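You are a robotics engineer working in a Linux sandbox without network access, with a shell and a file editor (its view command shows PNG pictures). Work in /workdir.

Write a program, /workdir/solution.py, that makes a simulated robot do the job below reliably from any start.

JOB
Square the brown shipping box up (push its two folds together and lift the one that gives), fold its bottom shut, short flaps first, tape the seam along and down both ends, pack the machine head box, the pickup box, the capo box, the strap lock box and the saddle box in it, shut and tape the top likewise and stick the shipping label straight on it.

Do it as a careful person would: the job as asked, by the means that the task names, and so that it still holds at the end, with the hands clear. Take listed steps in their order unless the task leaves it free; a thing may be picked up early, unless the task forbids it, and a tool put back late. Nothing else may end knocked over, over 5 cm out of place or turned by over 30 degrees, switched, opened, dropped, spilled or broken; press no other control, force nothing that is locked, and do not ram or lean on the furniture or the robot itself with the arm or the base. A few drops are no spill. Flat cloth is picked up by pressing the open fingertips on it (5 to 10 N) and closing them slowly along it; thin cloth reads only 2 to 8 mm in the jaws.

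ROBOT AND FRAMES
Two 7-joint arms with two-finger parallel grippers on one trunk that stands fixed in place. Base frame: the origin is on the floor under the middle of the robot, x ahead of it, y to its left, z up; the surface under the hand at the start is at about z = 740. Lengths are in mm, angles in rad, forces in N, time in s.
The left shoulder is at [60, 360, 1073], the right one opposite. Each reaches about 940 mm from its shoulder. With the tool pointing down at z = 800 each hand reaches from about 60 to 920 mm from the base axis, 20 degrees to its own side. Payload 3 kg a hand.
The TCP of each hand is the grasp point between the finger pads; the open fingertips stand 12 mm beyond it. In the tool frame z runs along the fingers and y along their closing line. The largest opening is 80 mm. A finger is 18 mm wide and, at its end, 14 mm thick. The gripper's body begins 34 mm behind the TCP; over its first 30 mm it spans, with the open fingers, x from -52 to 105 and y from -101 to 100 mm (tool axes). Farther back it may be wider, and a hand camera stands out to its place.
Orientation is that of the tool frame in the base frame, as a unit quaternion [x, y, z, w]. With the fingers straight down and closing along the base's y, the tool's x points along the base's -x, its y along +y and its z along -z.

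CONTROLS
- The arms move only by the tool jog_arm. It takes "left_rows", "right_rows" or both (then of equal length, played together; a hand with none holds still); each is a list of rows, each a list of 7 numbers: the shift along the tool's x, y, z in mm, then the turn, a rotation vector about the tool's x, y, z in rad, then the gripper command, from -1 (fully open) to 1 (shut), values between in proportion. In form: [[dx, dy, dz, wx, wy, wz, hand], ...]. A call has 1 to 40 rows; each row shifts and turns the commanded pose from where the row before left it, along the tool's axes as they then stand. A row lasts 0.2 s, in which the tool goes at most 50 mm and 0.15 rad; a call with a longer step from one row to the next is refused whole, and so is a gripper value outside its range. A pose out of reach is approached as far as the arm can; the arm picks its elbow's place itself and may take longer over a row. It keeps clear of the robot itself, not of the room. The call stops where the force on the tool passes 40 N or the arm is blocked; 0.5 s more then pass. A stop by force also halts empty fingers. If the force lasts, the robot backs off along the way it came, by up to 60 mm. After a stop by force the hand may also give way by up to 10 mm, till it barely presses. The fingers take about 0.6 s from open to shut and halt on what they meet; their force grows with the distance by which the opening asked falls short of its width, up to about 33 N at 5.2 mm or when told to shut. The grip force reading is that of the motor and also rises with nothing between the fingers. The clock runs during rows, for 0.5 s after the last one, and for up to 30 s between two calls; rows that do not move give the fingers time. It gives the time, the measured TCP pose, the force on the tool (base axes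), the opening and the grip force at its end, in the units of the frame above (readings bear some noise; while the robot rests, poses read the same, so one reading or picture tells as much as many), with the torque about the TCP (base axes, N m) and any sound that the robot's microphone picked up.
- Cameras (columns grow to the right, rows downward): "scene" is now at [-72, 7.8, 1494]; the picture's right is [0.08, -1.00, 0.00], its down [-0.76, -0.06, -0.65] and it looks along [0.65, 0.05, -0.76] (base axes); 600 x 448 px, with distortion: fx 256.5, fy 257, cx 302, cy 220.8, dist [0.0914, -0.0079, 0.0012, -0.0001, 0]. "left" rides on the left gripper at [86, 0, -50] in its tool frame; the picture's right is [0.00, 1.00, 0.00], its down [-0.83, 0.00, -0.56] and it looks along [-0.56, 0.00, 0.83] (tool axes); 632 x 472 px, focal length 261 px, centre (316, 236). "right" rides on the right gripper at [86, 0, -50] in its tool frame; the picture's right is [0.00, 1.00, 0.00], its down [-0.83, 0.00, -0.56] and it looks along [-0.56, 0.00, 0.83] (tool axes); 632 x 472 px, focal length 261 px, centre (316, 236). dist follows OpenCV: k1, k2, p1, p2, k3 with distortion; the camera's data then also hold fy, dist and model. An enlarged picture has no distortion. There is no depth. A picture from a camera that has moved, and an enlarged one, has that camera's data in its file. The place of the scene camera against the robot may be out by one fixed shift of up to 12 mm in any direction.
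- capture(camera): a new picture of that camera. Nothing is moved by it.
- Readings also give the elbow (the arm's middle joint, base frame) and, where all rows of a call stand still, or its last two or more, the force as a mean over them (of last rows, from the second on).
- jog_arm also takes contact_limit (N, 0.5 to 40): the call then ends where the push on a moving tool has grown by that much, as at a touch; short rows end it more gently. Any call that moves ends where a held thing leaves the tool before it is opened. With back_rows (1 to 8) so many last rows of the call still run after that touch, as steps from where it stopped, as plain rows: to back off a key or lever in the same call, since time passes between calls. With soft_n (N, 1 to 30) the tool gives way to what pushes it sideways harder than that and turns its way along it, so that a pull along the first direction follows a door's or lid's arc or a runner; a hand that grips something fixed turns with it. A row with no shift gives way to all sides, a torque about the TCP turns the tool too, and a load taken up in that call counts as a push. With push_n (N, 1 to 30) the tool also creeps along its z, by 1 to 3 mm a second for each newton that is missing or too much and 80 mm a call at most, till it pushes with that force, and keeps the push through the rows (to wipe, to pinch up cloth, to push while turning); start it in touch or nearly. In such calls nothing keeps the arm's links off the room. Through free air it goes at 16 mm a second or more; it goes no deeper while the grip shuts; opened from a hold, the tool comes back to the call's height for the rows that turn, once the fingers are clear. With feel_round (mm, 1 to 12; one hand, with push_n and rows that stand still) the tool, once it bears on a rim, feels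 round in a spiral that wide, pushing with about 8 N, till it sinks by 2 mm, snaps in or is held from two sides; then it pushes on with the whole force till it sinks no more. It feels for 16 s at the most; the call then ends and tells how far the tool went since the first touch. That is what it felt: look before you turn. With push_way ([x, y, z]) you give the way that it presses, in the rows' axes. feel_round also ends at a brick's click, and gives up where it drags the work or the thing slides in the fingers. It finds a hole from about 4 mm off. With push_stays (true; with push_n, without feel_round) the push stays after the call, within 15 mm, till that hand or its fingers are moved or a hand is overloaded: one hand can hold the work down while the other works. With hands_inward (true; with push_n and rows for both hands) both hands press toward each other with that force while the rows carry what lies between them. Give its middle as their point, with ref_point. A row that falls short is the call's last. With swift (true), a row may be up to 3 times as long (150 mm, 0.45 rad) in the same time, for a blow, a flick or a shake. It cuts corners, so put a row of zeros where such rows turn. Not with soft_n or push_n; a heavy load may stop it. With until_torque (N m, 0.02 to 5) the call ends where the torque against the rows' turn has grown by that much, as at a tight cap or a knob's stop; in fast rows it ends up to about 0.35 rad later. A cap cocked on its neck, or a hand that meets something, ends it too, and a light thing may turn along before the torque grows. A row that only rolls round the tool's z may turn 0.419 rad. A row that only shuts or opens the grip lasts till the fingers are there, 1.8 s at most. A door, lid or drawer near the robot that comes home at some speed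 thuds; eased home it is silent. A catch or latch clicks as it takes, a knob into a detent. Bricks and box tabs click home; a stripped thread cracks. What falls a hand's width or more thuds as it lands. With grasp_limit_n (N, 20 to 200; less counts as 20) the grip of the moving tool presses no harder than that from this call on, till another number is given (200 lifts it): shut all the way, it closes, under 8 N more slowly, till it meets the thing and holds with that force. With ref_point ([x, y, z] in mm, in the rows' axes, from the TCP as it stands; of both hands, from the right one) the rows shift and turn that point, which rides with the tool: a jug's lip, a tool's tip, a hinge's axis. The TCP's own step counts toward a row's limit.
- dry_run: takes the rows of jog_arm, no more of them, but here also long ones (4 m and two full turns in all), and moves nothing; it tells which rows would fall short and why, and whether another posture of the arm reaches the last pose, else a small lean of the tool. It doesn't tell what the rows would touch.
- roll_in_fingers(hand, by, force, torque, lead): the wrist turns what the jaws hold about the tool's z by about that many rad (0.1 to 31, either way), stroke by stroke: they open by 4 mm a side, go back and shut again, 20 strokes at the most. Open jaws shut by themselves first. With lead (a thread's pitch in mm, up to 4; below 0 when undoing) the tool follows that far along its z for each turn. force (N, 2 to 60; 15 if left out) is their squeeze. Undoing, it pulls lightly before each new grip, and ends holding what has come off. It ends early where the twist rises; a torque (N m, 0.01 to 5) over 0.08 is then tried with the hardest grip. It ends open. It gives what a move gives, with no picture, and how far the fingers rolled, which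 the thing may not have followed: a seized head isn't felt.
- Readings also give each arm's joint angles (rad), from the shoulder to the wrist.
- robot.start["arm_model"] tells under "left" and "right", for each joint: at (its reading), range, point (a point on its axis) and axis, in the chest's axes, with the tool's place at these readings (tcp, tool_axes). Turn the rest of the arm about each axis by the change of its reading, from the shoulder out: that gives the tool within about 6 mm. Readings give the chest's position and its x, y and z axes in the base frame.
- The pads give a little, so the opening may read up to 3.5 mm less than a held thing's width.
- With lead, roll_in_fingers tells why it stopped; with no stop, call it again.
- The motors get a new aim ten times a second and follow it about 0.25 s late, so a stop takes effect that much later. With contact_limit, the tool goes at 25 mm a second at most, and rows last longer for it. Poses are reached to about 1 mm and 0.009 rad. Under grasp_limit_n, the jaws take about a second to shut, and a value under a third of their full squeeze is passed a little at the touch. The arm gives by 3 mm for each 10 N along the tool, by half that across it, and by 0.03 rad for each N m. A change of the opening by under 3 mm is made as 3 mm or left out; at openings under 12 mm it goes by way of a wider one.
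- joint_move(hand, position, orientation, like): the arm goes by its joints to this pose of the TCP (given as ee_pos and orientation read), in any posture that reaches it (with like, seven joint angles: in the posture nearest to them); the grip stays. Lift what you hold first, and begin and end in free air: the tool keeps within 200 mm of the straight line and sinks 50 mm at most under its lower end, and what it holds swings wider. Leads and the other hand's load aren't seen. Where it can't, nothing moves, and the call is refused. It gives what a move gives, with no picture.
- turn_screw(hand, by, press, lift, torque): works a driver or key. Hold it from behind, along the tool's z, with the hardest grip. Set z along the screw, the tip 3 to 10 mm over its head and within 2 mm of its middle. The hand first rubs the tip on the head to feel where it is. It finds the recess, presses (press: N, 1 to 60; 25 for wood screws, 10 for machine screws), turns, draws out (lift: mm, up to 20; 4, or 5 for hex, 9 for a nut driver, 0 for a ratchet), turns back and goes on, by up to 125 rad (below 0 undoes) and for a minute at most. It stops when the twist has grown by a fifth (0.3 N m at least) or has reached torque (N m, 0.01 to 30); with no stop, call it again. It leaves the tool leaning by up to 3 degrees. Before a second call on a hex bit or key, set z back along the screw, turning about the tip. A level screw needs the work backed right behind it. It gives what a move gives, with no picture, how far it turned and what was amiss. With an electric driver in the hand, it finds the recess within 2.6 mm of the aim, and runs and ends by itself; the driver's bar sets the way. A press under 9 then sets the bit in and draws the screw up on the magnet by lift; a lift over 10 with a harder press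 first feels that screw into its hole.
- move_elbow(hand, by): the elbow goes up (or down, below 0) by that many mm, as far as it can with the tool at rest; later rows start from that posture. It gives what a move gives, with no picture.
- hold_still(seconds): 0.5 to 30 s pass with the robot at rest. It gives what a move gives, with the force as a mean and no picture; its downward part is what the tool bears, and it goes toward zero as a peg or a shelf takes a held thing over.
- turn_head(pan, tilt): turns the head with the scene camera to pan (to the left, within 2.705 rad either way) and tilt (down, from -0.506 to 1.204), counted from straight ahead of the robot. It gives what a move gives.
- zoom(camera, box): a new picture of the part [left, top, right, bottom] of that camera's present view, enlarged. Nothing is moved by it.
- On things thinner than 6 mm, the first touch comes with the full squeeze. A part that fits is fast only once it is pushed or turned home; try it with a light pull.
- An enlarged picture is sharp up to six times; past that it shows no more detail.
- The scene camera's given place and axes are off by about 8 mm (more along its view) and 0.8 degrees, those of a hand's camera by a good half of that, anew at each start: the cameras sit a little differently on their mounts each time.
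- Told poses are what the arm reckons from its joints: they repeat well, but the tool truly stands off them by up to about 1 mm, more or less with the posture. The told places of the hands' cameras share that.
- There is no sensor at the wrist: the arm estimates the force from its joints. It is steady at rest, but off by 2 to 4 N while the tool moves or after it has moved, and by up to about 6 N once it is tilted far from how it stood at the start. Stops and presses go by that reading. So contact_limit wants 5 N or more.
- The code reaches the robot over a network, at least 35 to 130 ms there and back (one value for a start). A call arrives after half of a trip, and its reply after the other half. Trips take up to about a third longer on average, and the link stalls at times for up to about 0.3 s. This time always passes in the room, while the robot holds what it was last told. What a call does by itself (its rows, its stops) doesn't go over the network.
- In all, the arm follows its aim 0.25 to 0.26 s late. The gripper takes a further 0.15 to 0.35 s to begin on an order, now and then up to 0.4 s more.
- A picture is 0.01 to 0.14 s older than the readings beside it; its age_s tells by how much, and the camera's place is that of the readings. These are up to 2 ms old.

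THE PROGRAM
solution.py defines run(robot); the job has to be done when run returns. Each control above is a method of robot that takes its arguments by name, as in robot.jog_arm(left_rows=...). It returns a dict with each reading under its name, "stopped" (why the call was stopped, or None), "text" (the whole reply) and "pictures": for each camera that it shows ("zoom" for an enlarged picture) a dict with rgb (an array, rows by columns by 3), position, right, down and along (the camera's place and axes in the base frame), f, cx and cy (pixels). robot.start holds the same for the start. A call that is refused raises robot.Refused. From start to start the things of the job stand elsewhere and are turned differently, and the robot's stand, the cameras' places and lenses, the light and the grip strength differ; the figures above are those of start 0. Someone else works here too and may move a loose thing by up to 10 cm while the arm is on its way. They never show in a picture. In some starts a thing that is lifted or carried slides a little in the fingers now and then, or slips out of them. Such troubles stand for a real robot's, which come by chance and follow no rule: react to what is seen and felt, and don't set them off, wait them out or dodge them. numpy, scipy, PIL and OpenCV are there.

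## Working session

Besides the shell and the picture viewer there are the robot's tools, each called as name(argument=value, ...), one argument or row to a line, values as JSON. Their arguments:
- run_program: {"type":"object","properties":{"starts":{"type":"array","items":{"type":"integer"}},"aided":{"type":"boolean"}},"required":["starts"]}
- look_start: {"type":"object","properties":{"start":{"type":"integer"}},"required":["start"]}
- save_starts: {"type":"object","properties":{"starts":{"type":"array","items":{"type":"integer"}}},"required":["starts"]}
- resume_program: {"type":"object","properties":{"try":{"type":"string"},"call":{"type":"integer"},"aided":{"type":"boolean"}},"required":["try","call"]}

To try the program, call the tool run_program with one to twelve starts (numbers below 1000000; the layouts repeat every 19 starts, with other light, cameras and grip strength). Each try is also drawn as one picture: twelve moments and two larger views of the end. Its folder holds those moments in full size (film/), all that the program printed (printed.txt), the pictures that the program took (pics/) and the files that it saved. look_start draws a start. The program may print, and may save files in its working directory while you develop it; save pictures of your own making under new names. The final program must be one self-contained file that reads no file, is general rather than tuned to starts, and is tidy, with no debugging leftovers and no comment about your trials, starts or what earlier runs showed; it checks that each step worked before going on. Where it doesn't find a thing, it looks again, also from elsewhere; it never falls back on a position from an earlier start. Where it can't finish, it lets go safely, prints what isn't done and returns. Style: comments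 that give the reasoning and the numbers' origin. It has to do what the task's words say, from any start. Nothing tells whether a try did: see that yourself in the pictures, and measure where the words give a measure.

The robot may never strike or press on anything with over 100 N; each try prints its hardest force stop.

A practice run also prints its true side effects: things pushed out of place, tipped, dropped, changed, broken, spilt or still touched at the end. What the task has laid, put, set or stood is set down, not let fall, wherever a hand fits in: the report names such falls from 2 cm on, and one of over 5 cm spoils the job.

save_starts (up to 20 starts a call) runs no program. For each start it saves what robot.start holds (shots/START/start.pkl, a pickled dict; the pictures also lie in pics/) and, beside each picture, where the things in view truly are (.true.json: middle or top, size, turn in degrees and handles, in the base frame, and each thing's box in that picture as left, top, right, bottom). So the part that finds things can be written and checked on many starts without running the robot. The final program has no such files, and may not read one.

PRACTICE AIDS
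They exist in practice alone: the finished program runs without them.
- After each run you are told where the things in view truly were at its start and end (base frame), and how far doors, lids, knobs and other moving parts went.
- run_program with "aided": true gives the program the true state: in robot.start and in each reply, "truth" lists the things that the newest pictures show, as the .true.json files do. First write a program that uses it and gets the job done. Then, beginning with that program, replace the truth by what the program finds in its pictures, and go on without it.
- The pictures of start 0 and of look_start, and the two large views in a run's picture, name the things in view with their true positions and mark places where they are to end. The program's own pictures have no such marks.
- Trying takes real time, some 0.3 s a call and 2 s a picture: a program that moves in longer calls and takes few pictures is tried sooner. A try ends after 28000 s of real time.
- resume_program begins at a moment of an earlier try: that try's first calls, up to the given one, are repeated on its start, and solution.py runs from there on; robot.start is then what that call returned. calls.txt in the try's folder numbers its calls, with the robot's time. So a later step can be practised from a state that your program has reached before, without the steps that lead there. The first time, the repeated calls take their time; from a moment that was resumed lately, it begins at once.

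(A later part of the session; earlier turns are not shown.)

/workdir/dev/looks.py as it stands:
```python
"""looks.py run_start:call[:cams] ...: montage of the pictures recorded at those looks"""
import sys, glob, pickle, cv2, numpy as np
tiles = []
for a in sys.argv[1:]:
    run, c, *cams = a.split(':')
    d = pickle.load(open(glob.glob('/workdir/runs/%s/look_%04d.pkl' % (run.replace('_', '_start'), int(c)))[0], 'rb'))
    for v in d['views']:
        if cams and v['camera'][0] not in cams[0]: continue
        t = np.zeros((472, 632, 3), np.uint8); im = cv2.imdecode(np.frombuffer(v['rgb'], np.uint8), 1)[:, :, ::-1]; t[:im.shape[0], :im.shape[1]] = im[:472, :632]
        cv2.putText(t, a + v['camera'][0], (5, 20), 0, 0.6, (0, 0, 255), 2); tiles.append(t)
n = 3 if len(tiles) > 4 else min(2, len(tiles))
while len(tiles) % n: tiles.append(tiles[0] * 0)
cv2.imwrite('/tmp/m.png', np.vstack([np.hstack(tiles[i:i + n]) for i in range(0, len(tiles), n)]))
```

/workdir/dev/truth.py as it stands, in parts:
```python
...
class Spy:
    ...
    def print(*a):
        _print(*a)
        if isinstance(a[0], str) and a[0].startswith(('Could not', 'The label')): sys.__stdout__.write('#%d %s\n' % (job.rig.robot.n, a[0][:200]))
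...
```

run_program(
  starts=[60,62,63,72,73,74,75,68],
  aided=true,
)

```text
start 60: the program ran to its end; ended at 931 s after 625 calls; force stops 0; side effects: none; picture: runs/092_start60/film.png
truly, at the start (base frame, mm): brown shipping box middle [535.0, 171.0, 742.0], turned -90.0 degrees; machine head box middle [510.0, 380.0, 759.0], turned -86.0 degrees; brown shipping box inside top [490.0, 171.0, 829.0], turned -90.0 degrees; pickup box middle [407.0, 358.0, 758.0], turned 89.0 degrees; capo box middle [626.0, 448.0, 754.0], turned -21.0 degrees; strap lock box middle [722.0, 413.0, 755.0], turned -74.0 degrees; saddle box middle [731.0, 27.0, 752.0], turned -78.0 degrees; shipping label middle [680.0, -380.0, 815.0], turned -90.0 degrees; brown shipping box left bottom flap middle [445.0, 200.0, 749.0], turned to 0.0 degrees (shut 90.0, open 0.0); brown shipping box left wall middle [535.0, 200.0, 749.0], turned to 2.0 degrees (shut 90.0, open 0.0); brown shipping box back bottom flap middle [441.0, -1.0, 752.0], turned to 0.0 degrees (shut 90.0, open 0.0); brown shipping box front bottom flap middle [441.0, 171.0, 742.0], turned to 0.0 degrees (shut 90.0, open 0.0); brown shipping box back wall middle [535.0, -1.0, 752.0], turned to 178.0 degrees (shut 90.0, open 0.0); brown shipping box left top flap middle [625.0, 200.0, 749.0], turned to 0.0 degrees (shut 90.0, open 0.0); red tape gun middle [549.0, -216.0, 769.0], turned 2.0 degrees; brown shipping box front top flap middle [629.0, 171.0, 742.0], turned to 0.0 degrees (shut 90.0, open 0.0)
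truly, at the end (base frame, mm): brown shipping box middle [447.0, -18.0, 792.0], turned 133.0 degrees; machine head box middle [437.0, 97.0, 766.0], turned 43.0 degrees; brown shipping box inside top [511.0, 42.0, 748.0], turned 133.0 degrees; pickup box middle [585.0, -2.0, 765.0], turned 43.0 degrees; capo box middle [500.0, 36.0, 757.0], turned 43.0 degrees; strap lock box middle [502.0, 34.0, 786.0], turned -136.0 degrees; saddle box middle [502.0, 33.0, 814.0], turned 44.0 degrees; shipping label middle [494.0, 21.0, 845.0], turned 43.0 degrees; brown shipping box right top flap middle [461.0, 96.0, 839.0], turned to 89.9 degrees (shut 90.0, open 0.0)
truly, parts that move: brown shipping box left bottom flap turns from 90 (shut) to 0 (open) degrees: 0 at the start, -0.4 to 90.2 on the way, 89.7 at the end; brown shipping box left wall turns from 90 (shut) to 0 (open) degrees: 2 at the start, 2 to 97.1 on the way, 89.8 at the end; brown shipping box back bottom flap turns from 90 (shut) to 0 (open) degrees: 0 at the start, -9.8 to 90.3 on the way, 90 at the end; brown shipping box front bottom flap turns from 90 (shut) to 0 (open) degrees: 0 at the start, -0.4 to 90.3 on the way, 90 at the end; brown shipping box back wall turns from 90 (shut) to 0 (open) degrees: 178 at the start, 83 to 178 on the way, 90.2 at the end; brown shipping box left top flap turns from 90 (shut) to 0 (open) degrees: 0 at the start, -1.2 to 90 on the way, 89.9 at the end; brown shipping box front top flap turns from 90 (shut) to 0 (open) degrees: 0 at the start, -1 to 90.3 on the way, 90.2 at the end; brown shipping box back top flap turns from 90 (shut) to 0 (open) degrees: 0 at the start, -0.4 to 90.3 on the way, 90.2 at the end
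survey benc 752 43 -0.2 (0.96) cart [0.5 0.1] 0.2 (1.00) leaf 875 129 -90.2 (0.98) tape [-0.1 -2. ] 0.1 (0.91) labe [ 1.8 -1.8] 0.3 (0.88) mach [-0.5 -0.2] 0.2 (0.88) pick [-0.1 -0.6] 0.1 (0.74) capo [-0.7  0.6] 0.1 (0.93) stra [ 1.  -0.1] -0.8 (0.86) sadd [0.7 1.2] 0.5 (0.80)

start 62: the program ran to its end; ended at 960 s after 629 calls; force stops 0; side effects: none; picture: runs/092_start62/film.png
truly, at the start (base frame, mm): machine head box middle [466.0, 447.0, 759.0], turned 77.0 degrees; brown shipping box inside top [503.0, 169.0, 829.0], turned -111.0 degrees; pickup box middle [367.0, 376.0, 758.0], turned -101.0 degrees; capo box middle [723.0, 410.0, 754.0], turned -135.0 degrees; strap lock box middle [612.0, 436.0, 755.0], turned -180.0 degrees; saddle box middle [782.0, 246.0, 752.0], turned 165.0 degrees; shipping label middle [750.0, -374.0, 815.0], turned -52.0 degrees; brown shipping box back wall middle [484.0, -7.0, 752.0], turned to 178.0 degrees (shut 90.0, open 0.0); brown shipping box back top flap middle [572.0, -40.0, 752.0], turned to 0.0 degrees (shut 90.0, open 0.0); brown shipping box back bottom flap middle [396.0, 26.0, 752.0], turned to 0.0 degrees (shut 90.0, open 0.0); red tape gun middle [602.0, -175.0, 769.0], turned -2.0 degrees; brown shipping box left bottom flap middle [470.0, 213.0, 749.0], turned to 0.0 degrees (shut 90.0, open 0.0); brown shipping box front top flap middle [633.0, 120.0, 742.0], turned to 0.0 degrees (shut 90.0, open 0.0); brown shipping box left wall middle [555.0, 181.0, 749.0], turned to 2.0 degrees (shut 90.0, open 0.0); brown shipping box front bottom flap middle [456.0, 187.0, 742.0], turned to 0.0 degrees (shut 90.0, open 0.0); brown shipping box left top flap middle [640.0, 149.0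, 749.0], turned to 0.0 degrees (shut 90.0, open 0.0)
truly, at the end (base frame, mm): brown shipping box middle [453.0, -16.0, 792.0], turned 134.0 degrees; machine head box middle [466.0, 120.0, 766.0], turned 45.0 degrees; brown shipping box inside top [516.0, 45.0, 748.0], turned 134.0 degrees; pickup box middle [593.0, 1.0, 765.0], turned -136.0 degrees; capo box middle [505.0, 37.0, 757.0], turned 44.0 degrees; strap lock box middle [509.0, 37.0, 786.0], turned -136.0 degrees; saddle box middle [508.0, 37.0, 814.0], turned -136.0 degrees; shipping label middle [501.0, 20.0, 845.0], turned 44.0 degrees; brown shipping box right top flap middle [466.0, 98.0, 839.0], turned to 89.9 degrees (shut 90.0, open 0.0)
truly, parts that move: brown shipping box back wall turns from 90 (shut) to 0 (open) degrees: 178 at the start, 82.6 to 178 on the way, 90.2 at the end; brown shipping box back top flap turns from 90 (shut) to 0 (open) degrees: 0 at the start, -0.3 to 90.3 on the way, 90.2 at the end; brown shipping box back bottom flap turns from 90 (shut) to 0 (open) degrees: 0 at the start, -10.2 to 90.3 on the way, 90 at the end; brown shipping box left bottom flap turns from 90 (shut) to 0 (open) degrees: 0 at the start, -0.1 to 90.3 on the way, 89.7 at the end; brown shipping box front top flap turns from 90 (shut) to 0 (open) degrees: 0 at the start, -0.4 to 90.3 on the way, 90.2 at the end; brown shipping box left wall turns from 90 (shut) to 0 (open) degrees: 2 at the start, 2 to 97.4 on the way, 89.8 at the end; brown shipping box front bottom flap turns from 90 (shut) to 0 (open) degrees: 0 at the start, -0.4 to 90.3 on the way, 90 at the end; brown shipping box left top flap turns from 90 (shut) to 0 (open) degrees: 0 at the start, -1.5 to 90 on the way, 89.9 at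 the end
survey benc 702 43 -0.1 (0.94) cart [0.8 0.3] -0.2 (1.00) leaf 884 215 -88.5 (0.99) tape [ 0.3 -1.7] -0.5 (0.81) labe [-0.8 -2.4] -0.2 (0.88) mach [-0.1 -0.2] 0.0 (0.75) pick [-0.1 -0.1] -0.1 (0.78) capo [-0.4  0.4] -0.1 (0.73) stra [-0.6 -0.4] -0.9 (0.96) sadd [0.6 0.4] 0.1 (0.83)
#406 Could not pack the strap lock box: stopped in row 3 (left hand): the held thing left the tool; the commanded pose is now the measured one.

start 63: the program ran to its end; ended at 1010 s after 714 calls; force stops 0; side effects: post label is still touched; picture: runs/092_start63/film.png
truly, at the start (base frame, mm): brown shipping box middle [535.0, 171.0, 742.0], turned -90.0 degrees; machine head box middle [726.0, 376.0, 759.0], turned -90.0 degrees; brown shipping box inside top [490.0, 171.0, 829.0], turned -90.0 degrees; pickup box middle [411.0, 440.0, 758.0], turned -83.0 degrees; capo box middle [594.0, 447.0, 754.0], turned -87.0 degrees; strap lock box middle [798.0, 248.0, 755.0], turned -62.0 degrees; saddle box middle [821.0, 36.0, 752.0], turned -68.0 degrees; shipping label middle [680.0, -380.0, 815.0], turned -90.0 degrees; brown shipping box back bottom flap middle [441.0, -1.0, 752.0], turned to 0.0 degrees (shut 90.0, open 0.0); brown shipping box back wall middle [535.0, -1.0, 752.0], turned to 178.0 degrees (shut 90.0, open 0.0); brown shipping box left bottom flap middle [445.0, 200.0, 749.0], turned to 0.0 degrees (shut 90.0, open 0.0); brown shipping box left wall middle [535.0, 200.0, 749.0], turned to 2.0 degrees (shut 90.0, open 0.0); brown shipping box front bottom flap middle [441.0, 171.0, 742.0], turned to 0.0 degrees (shut 90.0, open 0.0); red tape gun middle [549.0, -216.0, 769.0], turned 2.0 degrees; brown shipping box left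 top flap middle [625.0, 200.0, 749.0], turned to 0.0 degrees (shut 90.0, open 0.0); brown shipping box back top flap middle [629.0, -1.0, 752.0], turned to 0.0 degrees (shut 90.0, open 0.0)
truly, at the end (base frame, mm): brown shipping box middle [447.0, -15.0, 792.0], turned 134.0 degrees; machine head box middle [443.0, 102.0, 766.0], turned 41.0 degrees; brown shipping box inside top [510.0, 47.0, 748.0], turned 134.0 degrees; pickup box middle [555.0, -30.0, 765.0], turned 44.0 degrees; capo box middle [501.0, 42.0, 757.0], turned 44.0 degrees; strap lock box middle [502.0, 39.0, 786.0], turned -135.0 degrees; saddle box middle [503.0, 40.0, 814.0], turned -136.0 degrees; shipping label middle [286.0, 336.0, 1120.0], turned -90.0 degrees; brown shipping box right top flap middle [459.0, 99.0, 839.0], turned to 89.9 degrees (shut 90.0, open 0.0)
truly, parts that move: brown shipping box back bottom flap turns from 90 (shut) to 0 (open) degrees: 0 at the start, -8.4 to 90.3 on the way, 90 at the end; brown shipping box back wall turns from 90 (shut) to 0 (open) degrees: 178 at the start, 82.4 to 178 on the way, 90.3 at the end; brown shipping box left bottom flap turns from 90 (shut) to 0 (open) degrees: 0 at the start, -0.1 to 90.6 on the way, 89.7 at the end; brown shipping box left wall turns from 90 (shut) to 0 (open) degrees: 2 at the start, 2 to 97.6 on the way, 89.7 at the end; brown shipping box front bottom flap turns from 90 (shut) to 0 (open) degrees: 0 at the start, -0.1 to 90.3 on the way, 90 at the end; brown shipping box left top flap turns from 90 (shut) to 0 (open) degrees: 0 at the start, -1.2 to 90 on the way, 89.9 at the end; brown shipping box back top flap turns from 90 (shut) to 0 (open) degrees: 0 at the start, -0.3 to 90.3 on the way, 90.1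 at the end; brown shipping box front top flap turns from 90 (shut) to 0 (open) degrees: 0 at the start, -0.7 to 90.3 on the way, 90.1 at the end
survey benc 751 43 -0.2 (0.96) cart [1.1 1. ] 0.2 (1.00) leaf 874 130 -90.3 (0.98) tape [ 0.9 -2.5] 0.2 (0.87) labe [ 3.2 -2.1] 0.3 (0.90) mach [-0.4  0.8] 0.2 (0.83) pick [ 2.  23.6] -9.0 (0.27) capo [-0.2  0.4] -0.5 (0.81) stra [-0.2 -1. ] 0.8 (0.89) sadd [-0.9 -1.9] 0.2 (0.85)
#617 Could not press the label down: the label is not to be seen on the carton.
#665 Could not press the label down: the label is not to be seen on the carton.
#712 Could not press the label down: the label is not to be seen on the carton.
FAILED step 17

start 72: the program ran to its end; ended at 966 s after 647 calls; force stops 0; side effects: none; picture: runs/092_start72/film.png
truly, at the start (base frame, mm): brown shipping box middle [466.0, 166.0, 742.0], turned -93.0 degrees; machine head box middle [476.0, 439.0, 759.0], turned -77.0 degrees; brown shipping box inside top [421.0, 168.0, 829.0], turned -93.0 degrees; pickup box middle [371.0, 366.0, 758.0], turned -82.0 degrees; capo box middle [642.0, 395.0, 754.0], turned 56.0 degrees; strap lock box middle [677.0, 274.0, 755.0], turned -104.0 degrees; saddle box middle [728.0, 151.0, 752.0], turned -87.0 degrees; shipping label middle [764.0, -322.0, 815.0], turned -73.0 degrees; brown shipping box back top flap middle [552.0, -10.0, 752.0], turned to 0.0 degrees (shut 90.0, open 0.0); brown shipping box back wall middle [458.0, -6.0, 752.0], turned to 178.0 degrees (shut 90.0, open 0.0); red tape gun middle [531.0, -197.0, 769.0], turned 11.0 degrees; brown shipping box front top flap middle [560.0, 161.0, 742.0], turned to 0.0 degrees (shut 90.0, open 0.0); brown shipping box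 left top flap middle [558.0, 191.0, 749.0], turned to 0.0 degrees (shut 90.0, open 0.0); brown shipping box left wall middle [467.0, 195.0, 749.0], turned to 2.0 degrees (shut 90.0, open 0.0); brown shipping box left bottom flap middle [377.0, 199.0, 749.0], turned to 0.0 degrees (shut 90.0, open 0.0); brown shipping box back bottom flap middle [363.0, -1.0, 752.0], turned to 0.0 degrees (shut 90.0, open 0.0)
truly, at the end (base frame, mm): brown shipping box middle [451.0, -8.0, 792.0], turned 133.0 degrees; machine head box middle [462.0, 119.0, 766.0], turned -129.0 degrees; brown shipping box inside top [515.0, 52.0, 748.0], turned 133.0 degrees; pickup box middle [590.0, 2.0, 765.0], turned -136.0 degrees; capo box middle [502.0, 45.0, 757.0], turned -137.0 degrees; strap lock box middle [504.0, 44.0, 786.0], turned 43.0 degrees; saddle box middle [504.0, 44.0, 814.0], turned 43.0 degrees; shipping label middle [500.0, 27.0, 845.0], turned 43.0 degrees; brown shipping box right top flap middle [464.0, 107.0, 839.0], turned to 89.9 degrees (shut 90.0, open 0.0)
truly, parts that move: brown shipping box back top flap turns from 90 (shut) to 0 (open) degrees: 0 at the start, -0.2 to 90.3 on the way, 90.2 at the end; brown shipping box back wall turns from 90 (shut) to 0 (open) degrees: 178 at the start, 82.5 to 178 on the way, 91.2 at the end; brown shipping box front top flap turns from 90 (shut) to 0 (open) degrees: 0 at the start, -0.4 to 90.3 on the way, 90.2 at the end; brown shipping box left top flap turns from 90 (shut) to 0 (open) degrees: 0 at the start, -1.1 to 90 on the way, 89.9 at the end; brown shipping box left wall turns from 90 (shut) to 0 (open) degrees: 2 at the start, 2 to 97.5 on the way, 88.8 at the end; brown shipping box left bottom flap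 turns from 90 (shut) to 0 (open) degrees: 0 at the start, 0 to 90.6 on the way, 89.7 at the end; brown shipping box back bottom flap turns from 90 (shut) to 0 (open) degrees: 0 at the start, -8.1 to 90.3 on the way, 90 at the end; brown shipping box front bottom flap turns from 90 (shut) to 0 (open) degrees: 0 at the start, -1.1 to 90.3 on the way, 90 at the end
survey benc 702 43 0.1 (0.90) cart [-0.6 -0.7] -0.3 (1.00) leaf 847 142 -88.7 (0.98) tape [-1.6 -1.1] -0.4 (0.92) labe [-0.8 -1. ] 0.1 (0.97) mach [-1.9  1.5] -0.3 (0.83) pick [-1.1  0.3] -0.6 (0.75) capo [-0.6 -0.5] -0.3 (0.72) stra [-0.3  0.8] 0.2 (0.76) sadd [0.  0.3] 0.4 (0.81)
#418 Could not pack the saddle box: stopped in row 3 (left hand): the held thing left the tool; the commanded pose is now the measured one.
#435 Could not pack the saddle box: the saddle box is not in the fingers.

start 73: the program crashed; ended at 323 s after 222 calls; force stops 1, the hardest at 40 N; side effects: post gun is still touched; picture: runs/092_start73/film.png
truly, at the start (base frame, mm): brown shipping box middle [597.0, 217.0, 742.0], turned -63.0 degrees; machine head box middle [630.0, 425.0, 759.0], turned -127.0 degrees; brown shipping box inside top [557.0, 197.0, 829.0], turned -63.0 degrees; pickup box middle [520.0, 476.0, 758.0], turned 89.0 degrees; capo box middle [788.0, 535.0, 754.0], turned 16.0 degrees; strap lock box middle [733.0, 437.0, 755.0], turned 74.0 degrees; saddle box middle [832.0, 309.0, 752.0], turned 115.0 degrees; shipping label middle [894.0, -311.0, 815.0], turned -117.0 degrees; brown shipping box back bottom flap middle [589.0, 22.0, 752.0], turned to 0.0 degrees (shut 90.0, open 0.0); brown shipping box front bottom flap middle [512.0, 175.0, 742.0], turned to 0.0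 degrees (shut 90.0, open 0.0); brown shipping box left bottom flap middle [503.0, 203.0, 749.0], turned to 0.0 degrees (shut 90.0, open 0.0); brown shipping box back wall middle [674.0, 64.0, 752.0], turned to 178.0 degrees (shut 90.0, open 0.0); brown shipping box left wall middle [583.0, 243.0, 749.0], turned to 2.0 degrees (shut 90.0, open 0.0); brown shipping box left top flap middle [664.0, 284.0, 749.0], turned to 0.0 degrees (shut 90.0, open 0.0); brown shipping box front top flap middle [681.0, 260.0, 742.0], turned to 0.0 degrees (shut 90.0, open 0.0); brown shipping box back top flap middle [758.0, 106.0, 752.0], turned to 0.0 degrees (shut 90.0, open 0.0)
truly, at the end (base frame, mm): brown shipping box middle [542.0, 21.0, 877.0], turned -56.0 degrees; machine head box middle [629.0, 426.0, 759.0], turned -129.0 degrees; brown shipping box inside top [615.0, 70.0, 922.0], turned -56.0 degrees; pickup box middle [520.0, 476.0, 758.0], turned 89.0 degrees; capo box middle [788.0, 535.0, 754.0], turned 16.0 degrees; strap lock box middle [733.0, 437.0, 755.0], turned 74.0 degrees; saddle box middle [832.0, 309.0, 752.0], turned 115.0 degrees; red tape gun middle [482.0, 268.0, 1086.0], turned -57.0 degrees; brown shipping box left bottom flap middle [575.0, 131.0, 924.0], turned to 90.0 degrees (shut 90.0, open 0.0); brown shipping box left wall middle [551.0, 167.0, 877.0], turned to 89.8 degrees (shut 90.0, open 0.0); brown shipping box back bottom flap middle [652.0, 94.0, 928.0], turned to 90.3 degrees (shut 90.0, open 0.0); brown shipping box front bottom flap middle [579.0, 45.0, 928.0], turned to 90.2 degrees (shut 90.0, open 0.0); brown shipping box left top flap middle [550.0, 168.0, 787.0], turned to -1.3 degrees (shut 90.0, open 0.0); brown shipping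 box back wall middle [689.0, 118.0, 877.0], turned to 90.2 degrees (shut 90.0, open 0.0); brown shipping box back top flap middle [688.0, 117.0, 783.0], turned to 1.6 degrees (shut 90.0, open 0.0); brown shipping box front top flap middle [542.0, 21.0, 783.0], turned to -0.0 degrees (shut 90.0, open 0.0)
truly, parts that move: brown shipping box back bottom flap turns from 90 (shut) to 0 (open) degrees: 0 at the start, -13.6 to 90.3 on the way, 90.3 at the end; brown shipping box front bottom flap turns from 90 (shut) to 0 (open) degrees: 0 at the start, -0.7 to 90.3 on the way, 90.2 at the end; brown shipping box left bottom flap turns from 90 (shut) to 0 (open) degrees: 0 at the start, -0.2 to 90.4 on the way, 90 at the end; brown shipping box back wall turns from 90 (shut) to 0 (open) degrees: 178 at the start, 85.1 to 178 on the way, 90.2 at the end; brown shipping box left wall turns from 90 (shut) to 0 (open) degrees: 2 at the start, 2 to 95 on the way, 89.8 at the end; brown shipping box left top flap turns from 90 (shut) to 0 (open) degrees: 0 at the start, -1.3 to 0 on the way, -1.3 at the end; brown shipping box front top flap turns from 90 (shut) to 0 (open) degrees: 0 at the start, 0 to 1.4 on the way, -0 at the end; brown shipping box back top flap turns from 90 (shut) to 0 (open) degrees: 0 at the start, -0.8 to 2.4 on the way, 1.6 at the end
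survey benc 852 93 -0.4 (0.95) cart [ 1.4 -0.2] 0.7 (0.99) leaf 1006 223 -85.6 (0.95) tape [ 1.9 -2.3] -0.1 (0.87) labe [2.9 0.7] 0.9 (0.93) mach [ 1.2 -1.2] 0.7 (0.67) pick [ 0.2 -2.1] 0.3 (0.81) capo [ 1.9 -1.7] -0.3 (0.87) stra [-0.  -1.6] 0.8 (0.89) sadd [-0.1 -0.5] 1.0 (0.88)
#202 Could not tape its bottom: the right hand fell short by 46 mm and 0.18 rad.
Traceback (most recent call last):
  File "solution.py", line 2493, in run
    if not job.do(*step): say('FAILED step', i); break
           ~~~~~~^^^^^^^
  File "solution.py", line 2244, in do
    step(*arguments)
    ~~~~^^^^^^^^^^^^
  File "solution.py", line 2015, in tape_seam
    self.take_gun()
    ~~~~~~~~~~~~~^^
  File "solution.py", line 1992, in take_gun
    strayed = apart(self.where(TAPE_GUN), self.gun_place)[0] > 15
                    ~~~~~~~~~~^^^^^^^^^^
  File "solution.py", line 1722, in where
    return self.things[name][0]
           ~~~~~~~~~~~^^^^^^
KeyError: 'tape gun'

start 74: the program ran to its end; ended at 1031 s after 650 calls; force stops 0; side effects: none; picture: runs/092_start74/film.png
truly, at the start (base frame, mm): brown shipping box middle [435.0, 171.0, 742.0], turned -90.0 degrees; machine head box middle [517.0, 427.0, 759.0], turned 6.0 degrees; brown shipping box inside top [390.0, 171.0, 829.0], turned -90.0 degrees; pickup box middle [394.0, 384.0, 758.0], turned 89.0 degrees; capo box middle [661.0, 376.0, 754.0], turned -173.0 degrees; strap lock box middle [610.0, 221.0, 755.0], turned 105.0 degrees; saddle box middle [696.0, 219.0, 752.0], turned -55.0 degrees; shipping label middle [580.0, -380.0, 815.0], turned -90.0 degrees; brown shipping box back wall middle [435.0, -1.0, 752.0], turned to 178.0 degrees (shut 90.0, open 0.0); brown shipping box back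 bottom flap middle [341.0, -1.0, 752.0], turned to 0.0 degrees (shut 90.0, open 0.0); brown shipping box back top flap middle [529.0, -1.0, 752.0], turned to 0.0 degrees (shut 90.0, open 0.0); red tape gun middle [449.0, -216.0, 769.0], turned 2.0 degrees; brown shipping box front bottom flap middle [341.0, 171.0, 742.0], turned to 0.0 degrees (shut 90.0, open 0.0); brown shipping box left wall middle [435.0, 200.0, 749.0], turned to 2.0 degrees (shut 90.0, open 0.0); brown shipping box left bottom flap middle [345.0, 200.0, 749.0], turned to 0.0 degrees (shut 90.0, open 0.0); brown shipping box front top flap middle [529.0, 171.0, 742.0], turned to 0.0 degrees (shut 90.0, open 0.0)
truly, at the end (base frame, mm): brown shipping box middle [450.0, -18.0, 792.0], turned 134.0 degrees; machine head box middle [437.0, 95.0, 766.0], turned 44.0 degrees; brown shipping box inside top [514.0, 43.0, 748.0], turned 134.0 degrees; pickup box middle [587.0, -1.0, 765.0], turned 43.0 degrees; capo box middle [503.0, 37.0, 757.0], turned 44.0 degrees; strap lock box middle [504.0, 35.0, 786.0], turned -136.0 degrees; saddle box middle [504.0, 35.0, 814.0], turned 44.0 degrees; shipping label middle [489.0, 28.0, 845.0], turned 44.0 degrees; brown shipping box right top flap middle [463.0, 96.0, 839.0], turned to 89.9 degrees (shut 90.0, open 0.0)
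truly, parts that move: brown shipping box back wall turns from 90 (shut) to 0 (open) degrees: 178 at the start, 81.9 to 178 on the way, 90.3 at the end; brown shipping box back bottom flap turns from 90 (shut) to 0 (open) degrees: 0 at the start, -9.4 to 90.3 on the way, 90 at the end; brown shipping box back top flap turns from 90 (shut) to 0 (open) degrees: 0 at the start, 0 to 90.3 on the way, 90.2 at the end; brown shipping box front bottom flap turns from 90 (shut) to 0 (open) degrees: 0 at the start, -0.1 to 90.3 on the way, 90 at the end; brown shipping box left wall turns from 90 (shut) to 0 (open) degrees: 2 at the start, 2 to 98.1 on the way, 89.7 at the end; brown shipping box left bottom flap turns from 90 (shut) to 0 (open) degrees: 0 at the start, -0.1 to 90.3 on the way, 89.7 at the end; brown shipping box front top flap turns from 90 (shut) to 0 (open) degrees: 0 at the start, -0.8 to 90.3 on the way, 90.2 at the end; brown shipping box left top flap turns from 90 (shut) to 0 (open) degrees: 0 at the start, -0.7 to 90 on the way, 89.9 at the end
survey benc 652 44 0.0 (0.98) cart [ 1.1 -0. ] 0.0 (1.00) leaf 775 131 -90.2 (0.97) tape [-0.  -2.6] -0.0 (0.90) labe [ 0.5 -2.9] 0.1 (0.93) mach [-0.9 -0.3] -0.8 (0.81) pick [0.1 0.4] 0.1 (0.84) capo [-0.3  0.5] -0.7 (0.87) stra [0.9 0.3] -0.1 (0.84) sadd [1.2 0.6] -0.1 (0.79)

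start 75: the program ran to its end; ended at 621 s after 377 calls; force stops 0; side effects: none; picture: runs/092_start75/film.png
truly, at the start (base frame, mm): brown shipping box middle [600.0, 176.0, 742.0], turned -78.0 degrees; machine head box middle [629.0, 375.0, 759.0], turned -90.0 degrees; brown shipping box inside top [557.0, 166.0, 829.0], turned -78.0 degrees; pickup box middle [488.0, 454.0, 758.0], turned -96.0 degrees; capo box middle [729.0, 457.0, 754.0], turned 81.0 degrees; strap lock box middle [829.0, 322.0, 755.0], turned 127.0 degrees; saddle box middle [867.0, 141.0, 752.0], turned 34.0 degrees; shipping label middle [901.0, -388.0, 815.0], turned -92.0 degrees; brown shipping box back bottom flap middle [545.0, -12.0, 752.0], turned to 0.0 degrees (shut 90.0, open 0.0); brown shipping box back wall middle [637.0, 8.0, 752.0], turned to 178.0 degrees (shut 90.0, open 0.0); brown shipping box back top flap middle [729.0, 28.0, 752.0], turned to 0.0 degrees (shut 90.0, open 0.0); red tape gun middle [672.0, -199.0, 769.0], turned 18.0 degrees; brown shipping box front bottom flap middle [508.0, 156.0, 742.0], turned to 0.0 degrees (shut 90.0, open 0.0); brown shipping box left bottom flap middle [506.0, 185.0, 749.0], turned to 0.0 degrees (shut 90.0, open 0.0); brown shipping box left wall middle [594.0, 204.0, 749.0], turned to 2.0 degrees (shut 90.0, open 0.0); brown shipping box front top flap middle [693.0, 196.0, 742.0], turned to 0.0 degrees (shut 90.0, open 0.0)
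truly, at the end (base frame, mm): brown shipping box middle [517.0, -5.0, 877.0], turned -53.0 degrees; machine head box middle [629.0, 375.0, 759.0], turned -90.0 degrees; brown shipping box inside top [587.0, 48.0, 922.0], turned -53.0 degrees; pickup box middle [488.0, 454.0, 758.0], turned -96.0 degrees; capo box middle [729.0, 457.0, 754.0], turned 81.0 degrees; strap lock box middle [829.0, 322.0, 755.0], turned 127.0 degrees; saddle box middle [840.0, 438.0, 752.0], turned 90.0 degrees; shipping label middle [901.0, -388.0, 815.0], turned -92.0 degrees; brown shipping box left wall middle [516.0, 141.0, 877.0], turned to 89.9 degrees (shut 90.0, open 0.0); brown shipping box left bottom flap middle [543.0, 106.0, 924.0], turned to 90.0 degrees (shut 90.0, open 0.0)
truly, parts that move: brown shipping box back bottom flap turns from 90 (shut) to 0 (open) degrees: 0 at the start, -9.9 to 90.3 on the way, 90.3 at the end; brown shipping box back wall turns from 90 (shut) to 0 (open) degrees: 178 at the start, 83.4 to 178 on the way, 90.1 at the end; brown shipping box back top flap turns from 90 (shut) to 0 (open) degrees: 0 at the start, -0.4 to 2.4 on the way, 2 at the end; brown shipping box front bottom flap turns from 90 (shut) to 0 (open) degrees: 0 at the start, -0.3 to 90.3 on the way, 90.2 at the end; brown shipping box left bottom flap turns from 90 (shut) to 0 (open) degrees: 0 at the start, -0.3 to 90.4 on the way, 90 at the end; brown shipping box left wall turns from 90 (shut) to 0 (open) degrees: 2 at the start, 2 to 96.6 on the way, 89.9 at the end; brown shipping box front top flap turns from 90 (shut) to 0 (open) degrees: 0 at the start, 0 to 1.6 on the way, 0 at the end; brown shipping box left top flap turns from 90 (shut) to 0 (open) degrees: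 0 at the start, -1.2 to 0 on the way, -1.2 at the end
survey benc 852 42 -0.1 (0.96) cart [ 0.  -0.4] -0.1 (1.00) leaf 986 124 -84.6 (0.99) tape [-0.2 -2.1] -0.4 (0.90) labe [ 0.9 -1.3] 0.6 (0.89) mach [-0.9  1.3] 0.4 (0.79) pick [-0.8  0.3] 0.4 (0.62) capo [-0.7  0. ] -0.2 (0.83) stra [0.1 0.8] -0.4 (0.90) sadd [-0.2  0.8] 0.5 (0.75)
#219 Could not tape its bottom: the right hand fell short by 46 mm and 0.18 rad.
#287 Could not tape its bottom: the right hand fell short by 47 mm and 0.18 rad.
#354 Could not tape its bottom: the right hand fell short by 49 mm and 0.19 rad.
FAILED step 6

start 68: the program ran to its end; ended at 1228 s after 818 calls; force stops 0; side effects: post label is still touched; picture: runs/092_start68/film.png
truly, at the start (base frame, mm): brown shipping box middle [418.0, 205.0, 742.0], turned -65.0 degrees; machine head box middle [504.0, 436.0, 759.0], turned -84.0 degrees; brown shipping box inside top [378.0, 186.0, 829.0], turned -65.0 degrees; pickup box middle [370.0, 399.0, 758.0], turned 35.0 degrees; capo box middle [705.0, 399.0, 754.0], turned 84.0 degrees; strap lock box middle [655.0, 276.0, 755.0], turned -50.0 degrees; saddle box middle [691.0, -63.0, 752.0], turned 75.0 degrees; shipping label middle [489.0, -379.0, 815.0], turned -111.0 degrees; brown shipping box back top flap middle [577.0, 90.0, 752.0], turned to 0.0 degrees (shut 90.0, open 0.0); brown shipping box back wall middle [492.0, 49.0, 752.0], turned to 178.0 degrees (shut 90.0, open 0.0); brown shipping box left wall middle [406.0, 231.0, 749.0], turned to 2.0 degrees (shut 90.0, open 0.0); brown shipping box back bottom flap middle [407.0, 9.0, 752.0], turned to 0.0 degrees (shut 90.0, open 0.0); shipping box leaflet middle [868.0, 75.0, 873.0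], turned -97.0 degrees; brown shipping box left bottom flap middle [324.0, 192.0, 749.0], turned to 0.0 degrees (shut 90.0, open 0.0); brown shipping box left top flap middle [488.0, 270.0, 749.0], turned to 0.0 degrees (shut 90.0, open 0.0); red tape gun middle [516.0, -208.0, 769.0], turned 5.0 degrees
truly, at the end (base frame, mm): brown shipping box middle [448.0, -13.0, 792.0], turned 133.0 degrees; machine head box middle [437.0, 100.0, 766.0], turned 44.0 degrees; brown shipping box inside top [512.0, 47.0, 748.0], turned 133.0 degrees; pickup box middle [586.0, 3.0, 765.0], turned 43.0 degrees; capo box middle [499.0, 41.0, 757.0], turned -137.0 degrees; strap lock box middle [503.0, 40.0, 786.0], turned -137.0 degrees; saddle box middle [504.0, 40.0, 814.0], turned -137.0 degrees; shipping label middle [287.0, 337.0, 1110.0], turned -90.0 degrees; brown shipping box right top flap middle [462.0, 101.0, 839.0], turned to 89.8 degrees (shut 90.0, open 0.0)
truly, parts that move: brown shipping box back top flap turns from 90 (shut) to 0 (open) degrees: 0 at the start, 0 to 90.3 on the way, 90.1 at the end; brown shipping box back wall turns from 90 (shut) to 0 (open) degrees: 178 at the start, 82.6 to 178 on the way, 90.5 at the end; brown shipping box left wall turns from 90 (shut) to 0 (open) degrees: 2 at the start, 2 to 97.4 on the way, 89.5 at the end; brown shipping box back bottom flap turns from 90 (shut) to 0 (open) degrees: 0 at the start, -9.7 to 90.3 on the way, 90 at the end; brown shipping box left bottom flap turns from 90 (shut) to 0 (open) degrees: 0 at the start, 0 to 91.1 on the way, 89.7 at the end; brown shipping box left top flap turns from 90 (shut) to 0 (open) degrees: 0 at the start, -0.6 to 90 on the way, 89.8 at the end; brown shipping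 box front top flap turns from 90 (shut) to 0 (open) degrees: 0 at the start, -0.5 to 90.3 on the way, 90.1 at the end; brown shipping box front bottom flap turns from 90 (shut) to 0 (open) degrees: 0 at the start, -0.3 to 90.3 on the way, 90 at the end
survey benc 651 42 -0.1 (0.97) cart [0.  0.2] -0.2 (1.00) leaf 774 86 -97.0 (0.97) tape [ 0.8 -0.8] 0.3 (0.87) labe [ 2.3 -1. ] 0.0 (0.94) mach [-1.7  1.5] 0.3 (0.81) pick [-0.8 -1. ] -0.8 (0.81) capo [-1.2  0.6] 0.6 (0.86) stra [ 0.  -2.1] 1.0 (0.89) sadd [-1.1  2.1] 0.2 (0.81)
#50 Could not make room: stopped in row 2 (right hand): the arm was blocked (arm near the robot's body); the commanded pose is now the measured one.
#82 Could not make room: stopped (left hand): the held thing left the tool; the commanded pose is now the measured one.
#719 Could not press the label down: the label is not to be seen on the carton.
#769 Could not press the label down: the label is not to be seen on the carton.
#816 Could not press the label down: the label is not to be seen on the carton.
FAILED step 17
```

```bash
cd /workdir; for s in 63 68 60 62; do echo "== $s"; sed -n '/== step 16/,/== step 17/p' runs/092_start$s/trace.txt | cut -c1-175 | tail -12; done
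```

```text
== 63
   827 #552 move(peel, step=5)                 r F[ 2.2 -1.9 -1.5] d[-0.2 -0.3  0. ] T0.16 w0.3
   plan (-1, 40) 0.3
   posture off by 0.11
   844 #559 key = self.ready({key: within(befo l F[-2.8 -0.3  2.3] d[ 0.  -0.3 -0.2] T-0.06 w49.9
   look #562 carton slr share 0.83 of 1822 moved [-1.3  0.5] -0.1  ERR [ 0.2 -1.2] 0.2 BOX [447.0, -15.0, 792.0] y134.0 t90 btf:90.3 fbf:90 ftf:90.2 ltf:90 lw:89.7 rbf:89.7 rt
   847 #563 move(chain([over, near]), step=15) l F[-2.5 -0.7  2.9] d[ 0.4  0.  -0.3] T-0.03 w49.9 | r F[-0.1 -1.9 -0.4] d[-0.2 -0.1  0.2] T0.34 w0.3
   852 #564 move(laid, step=4, turn=0.05)      r F[-2.  -0.3  8. ] d[0.3 0.8 3.2] T0.32 w0.3
   856 #565 move(pin, step=15, last=GENTLY)    l F[-2.6 -1.3  6.8] d[0.2 0.3 1.8] T0.16 w49.9 | r F[-1.7  0.7  5.2] d[-0.4  1.1  2.1] T0.39 w0.3
   858 #566 grip({"right": 20})                l F[-2.7 -1.4  6.9] d[0.2 0.3 1.8] T0.17 w49.9 | r F[-0.8 -2.3 -1.3] d[-0.5  1.1  2.3] T0.23 w20.3
   862 #567 move(leave, step=6)                l F[-2.7 -1.1  7.1] d[0.2 0.3 1.8] T0.17 w49.9 | r F[ 0.8 -0.9 -1.2] d[ 0.   0.5 -0.1] T0.20 w20.3
   863 #568 move(away, step=20)                l F[-3.  -0.3  1.9] d[ 0.2 -0.3  0.3] T-0.31 w49.9
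== step 17 at call 568, clock 863, real 1573: press the label down
== 68
  1030 #652 grip({"right": 0})                 r F[ 2.6 -0.7  2.1] d[ 2.5 -0.3  0.9] T-0.24 w0.5
  1036 #653 move(peel, step=5)                 r F[-0.1 -0.1 -0.6] d[0.3 0.3 0. ] T0.10 w0.5
   plan (1, 45) 0.4
  1052 #660 key = self.ready({key: within(befo l F[-0.4  0.4  0.3] d[0.2 0.1 0.3] T0.02 w49.9
   look #663 carton slr share 0.65 of 2373 moved [0.1 0.7] -0.2  ERR [-1.2 -0.3] -0.0 BOX [448.0, -13.0, 792.0] y133.0 t90 btf:90.2 fbf:90 ftf:90.2 ltf:90 lw:89.5 rbf:89.7 rtf
  1057 #664 move(chain([over, near]), step=15) l F[ 0.5 -0.9 -0.5] d[-0.1 -0.   0.3] T0.03 w49.9 | r F[-0.3  0.7  1.8] d[ 0.1  0.3 -0.1] T-0.03 w0.5
  1062 #665 move(laid, step=4, turn=0.05)      r F[-0.6  2.3  2.7] d[ 0.7 -0.3  0. ] T-0.35 w0.5
  1066 #666 move(pin, step=15, last=GENTLY)    l F[-0.1  0.9  6.2] d[ 0.2 -0.4  2.5] T0.40 w49.9
  1067 #667 grip({"right": 20})                l F[0.2 0.7 6. ] d[ 0.2 -0.4  2.4] T0.39 w49.9 | r F[-0.9  1.4  2.2] d[ 0.6 -0.2  0.1] T-0.19 w20.3
  1072 #668 move(leave, step=6)                l F[0.1 0.6 6.3] d[ 0.1 -0.4  2.4] T0.39 w49.9 | r F[-0.7  0.8  1.9] d[-0.1  0.1 -0.5] T-0.04 w20.3
  1073 #669 move(away, step=20)                l F[-0.8  0.2  0.2] d[-0.  -0.   0.9] T0.11 w49.9
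== step 17 at call 669, clock 1073, real 2200: press the label down
== 60
   plan (1, 45) 0.4
   posture off by 0.11
   posture off by 0.12
   865 #569 key = self.ready({key: within(befo l F[-0.3 -0.3 -1.1] d[-0.   0.3  0.1] T-0.07 w50.0
   look #572 carton slr share 0.76 of 2221 moved [0.7 0.9] 0.1  ERR [-1.4 -1.6] -0.1 BOX [447.0, -17.0, 792.0] y133.0 t90 bbf:90 btf:90.3 fbf:90 ftf:90.2 ltf:90 lw:89.8 rtf:90
   869 #573 move(chain([over, near]), step=15) l F[-0.1 -0.9 -0.5] d[0.  0.4 0.3] T0.01 w50.0 | r F[ 1.2 -1.3  1.2] d[ 0.6 -0.7 -0.6] T0.20 w0.2
   874 #574 move(laid, step=4, turn=0.05)      r F[-0.6  0.1  2.8] d[0.1 0.5 0.7] T0.28 w0.2
   878 #575 move(pin, step=15, last=GENTLY)    l F[0.1 1.  6. ] d[-0.2  0.1  2.1] T0.07 w50.0
   879 #576 grip({"right": 20})                l F[0.  0.9 6.1] d[-0.2 -0.   2.1] T0.07 w50.0 | r F[1.5 0.1 0. ] d[ 0.2  0.2 -0.3] T0.21 w20.4
   883 #577 move(leave, step=6)                l F[-0.1  0.8  6.3] d[-0.2 -0.   2.1] T0.08 w50.0 | r F[ 1.3  0.1 -0.4] d[-0.4 -0.5 -0.4] T0.25 w20.4
   885 #578 move(away, step=20)                l F[-1.1  0.7 -1. ] d[-0.3 -0.   0.8] T-0.11 w50.0
== step 17 at call 578, clock 885, real 1495: press the label down
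== 62
   878 #566 move(peel, step=5)                 r F[1.1 2.6 1.7] d[-0.7 -0.8  0. ] T-0.03 w0.3
   plan (1, 45) 0.3
   posture off by 0.28
   892 #572 key = self.ready({key: within(befo l F[ 0.5  0.  -0.4] d[-0.6  0.4 -0. ] T0.10 w50.0
   look #575 carton slr share 0.73 of 2403 moved [-0.4  0.9] -0.1  ERR [-1.5 -0.7] 0.3 BOX [453.0, -16.0, 792.0] y134.0 t90 btf:90.3 fbf:90 ftf:90.2 ltf:90 lw:89.8 rbf:89.7 rt
   896 #576 move(chain([over, near]), step=15) l F[ 1.  -0.7  0.2] d[-0.4  0.3 -0.3] T0.22 w50.0 | r F[1.2 0.7 2.3] d[-0.2  0.3 -0.5] T0.11 w0.3
   901 #577 move(laid, step=4, turn=0.05)      r F[ 0.6 -0.4  2.4] d[-0.2 -0.3 -0.2] T0.23 w0.3
   905 #578 move(pin, step=15, last=GENTLY)    l F[ 1.9 -1.8  8. ] d[ 0.1 -0.1  2. ] T0.44 w50.0
   906 #579 grip({"right": 20})                l F[ 2.  -1.4  8.2] d[ 0.1 -0.1  2. ] T0.42 w50.0 | r F[ 0.9 -0.1  2.2] d[-0.2 -0.   0. ] T0.22 w20.3
   911 #580 move(leave, step=6)                l F[ 2.1 -1.6  7.8] d[ 0.1 -0.2  2. ] T0.42 w50.0 | r F[ 1.9  0.3 -0.1] d[-1.1  0.5 -0.5] T0.28 w20.3
   912 #581 move(away, step=20)                l F[ 1.2 -0.1  1.2] d[-0.1 -0.3  0.6] T0.28 w50.0
== step 17 at call 581, clock 912, real 1661: press the label down
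```

```bash
cd /workdir; grep -B14 -A22 "Could not" runs/092_start73/trace.txt | cut -c1-260 | sed 's/l F[^|]*| //' | uniq -c | head -60
```

```text
      1    278 #190 go(4, 5)                           r F[ 1.   2.4 -6.4] d[-0.6  0.6 -0.5] T0.21 w22.1
      1    279 #191 carton = shifted(carton, (4 + TOP_ r F[ 0.9  2.7 -6.3] d[-0.7 -0.2 -0.5] T0.28 w22.1
      1    280 #192 carton = shifted(carton, (4 + TOP_ r F[ 0.9  2.6 -4.2] d[-0.9 -0.2 -0. ] T0.22 w22.1
      1    281 #193 carton = shifted(carton, (4 + TOP_ r F[1.5 2.4 2. ] d[-1.1 -0.4  2.6] T0.24 w22.1
      1    282 #194 carton = shifted(carton, (4 + TOP_ r F[1.4 3.  8.2] d[-1.4 -0.4  4.1] T0.26 w22.1
      1    NOTE #195 jog_arm ['heard: rip']
      1    284 #195 top = [go(5, 6) and "snap" not in  r F[ 0.8 -0.1  7.7] d[-1.  -1.2  4. ] T0.04 w22.1
      1    286 #196 move({"left": over["left"]}, step= r F[1.2 0.1 6.5] d[-0.8 -1.1  4. ] T0.16 w22.1
      1    plan (-40, 40) 0.4
      1    NOTE #199 joint_move ['heard: rip']
      1    294 #200 move(down, step=15, last=GENTLY)   r F[1.4 2.8 5.6] d[-1.2 -0.8  4.2] T0.18 w22.1
      1    NOTE #201 jog_arm ['heard: rip, rip, rip, rip']
      1    301 #201 top.append(go(6, 10) and "snap" no r F[0.  1.1 1.3] d[-2.4 -0.4  1.5] T-0.45 w21.9
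      1    306 #202 far = along_wall((7, 8, 9), X)     r F[ 0.8  1.8 -6.1] d[0. 0. 0.] T0.25 w22.1
      1 Could not tape its bottom: the right hand fell short by 46 mm and 0.18 rad.
      1    309 #204 self.move({hand: [shifted(self.aim r F[ 2.1  2.1 -7.4] d[ 0.2 -0.2  1. ] T0.08 w22.1
      1    310 #205 self.grip({hand: min(80, self.open r F[ 2.   2.2 -7.3] d[ 0.2 -0.2  1. ] T0.08 w22.1
      1    312 #206 self.move({hand: [shifted(self.aim r F[ 1.7  2.3 -6.4] d[ 0.6 -0.3  0.9] T0.16 w22.1
      1    plan 0 1.5
      1    posture off by 0.12
      3    REFUSED joint_move it found no way there; nothing moved
      1    NOTE #215 joint_move ['stopped (left hand): the force on the tool passed its limit at 40 N (the readings are from after the stop); the commanded pose is now the measured one']
```

```bash
cd /workdir; python3 dev/looks.py 092_63:562:sl 092_68:663:sl 092_60:572:sl 2>&1 | tail -3; ls runs/092_start68/film; python3 -c "
import cv2; print(cv2.imread('/tmp/m.png').shape)"
```

```text
00_0s.png
01_39s.png
02_89s.png
03_158s.png
04_223s.png
05_342s.png
06_425s.png
07_589s.png
08_726s.png
09_994s.png
10_1163s.png
11_1228s.png
(944, 1896, 3)
```

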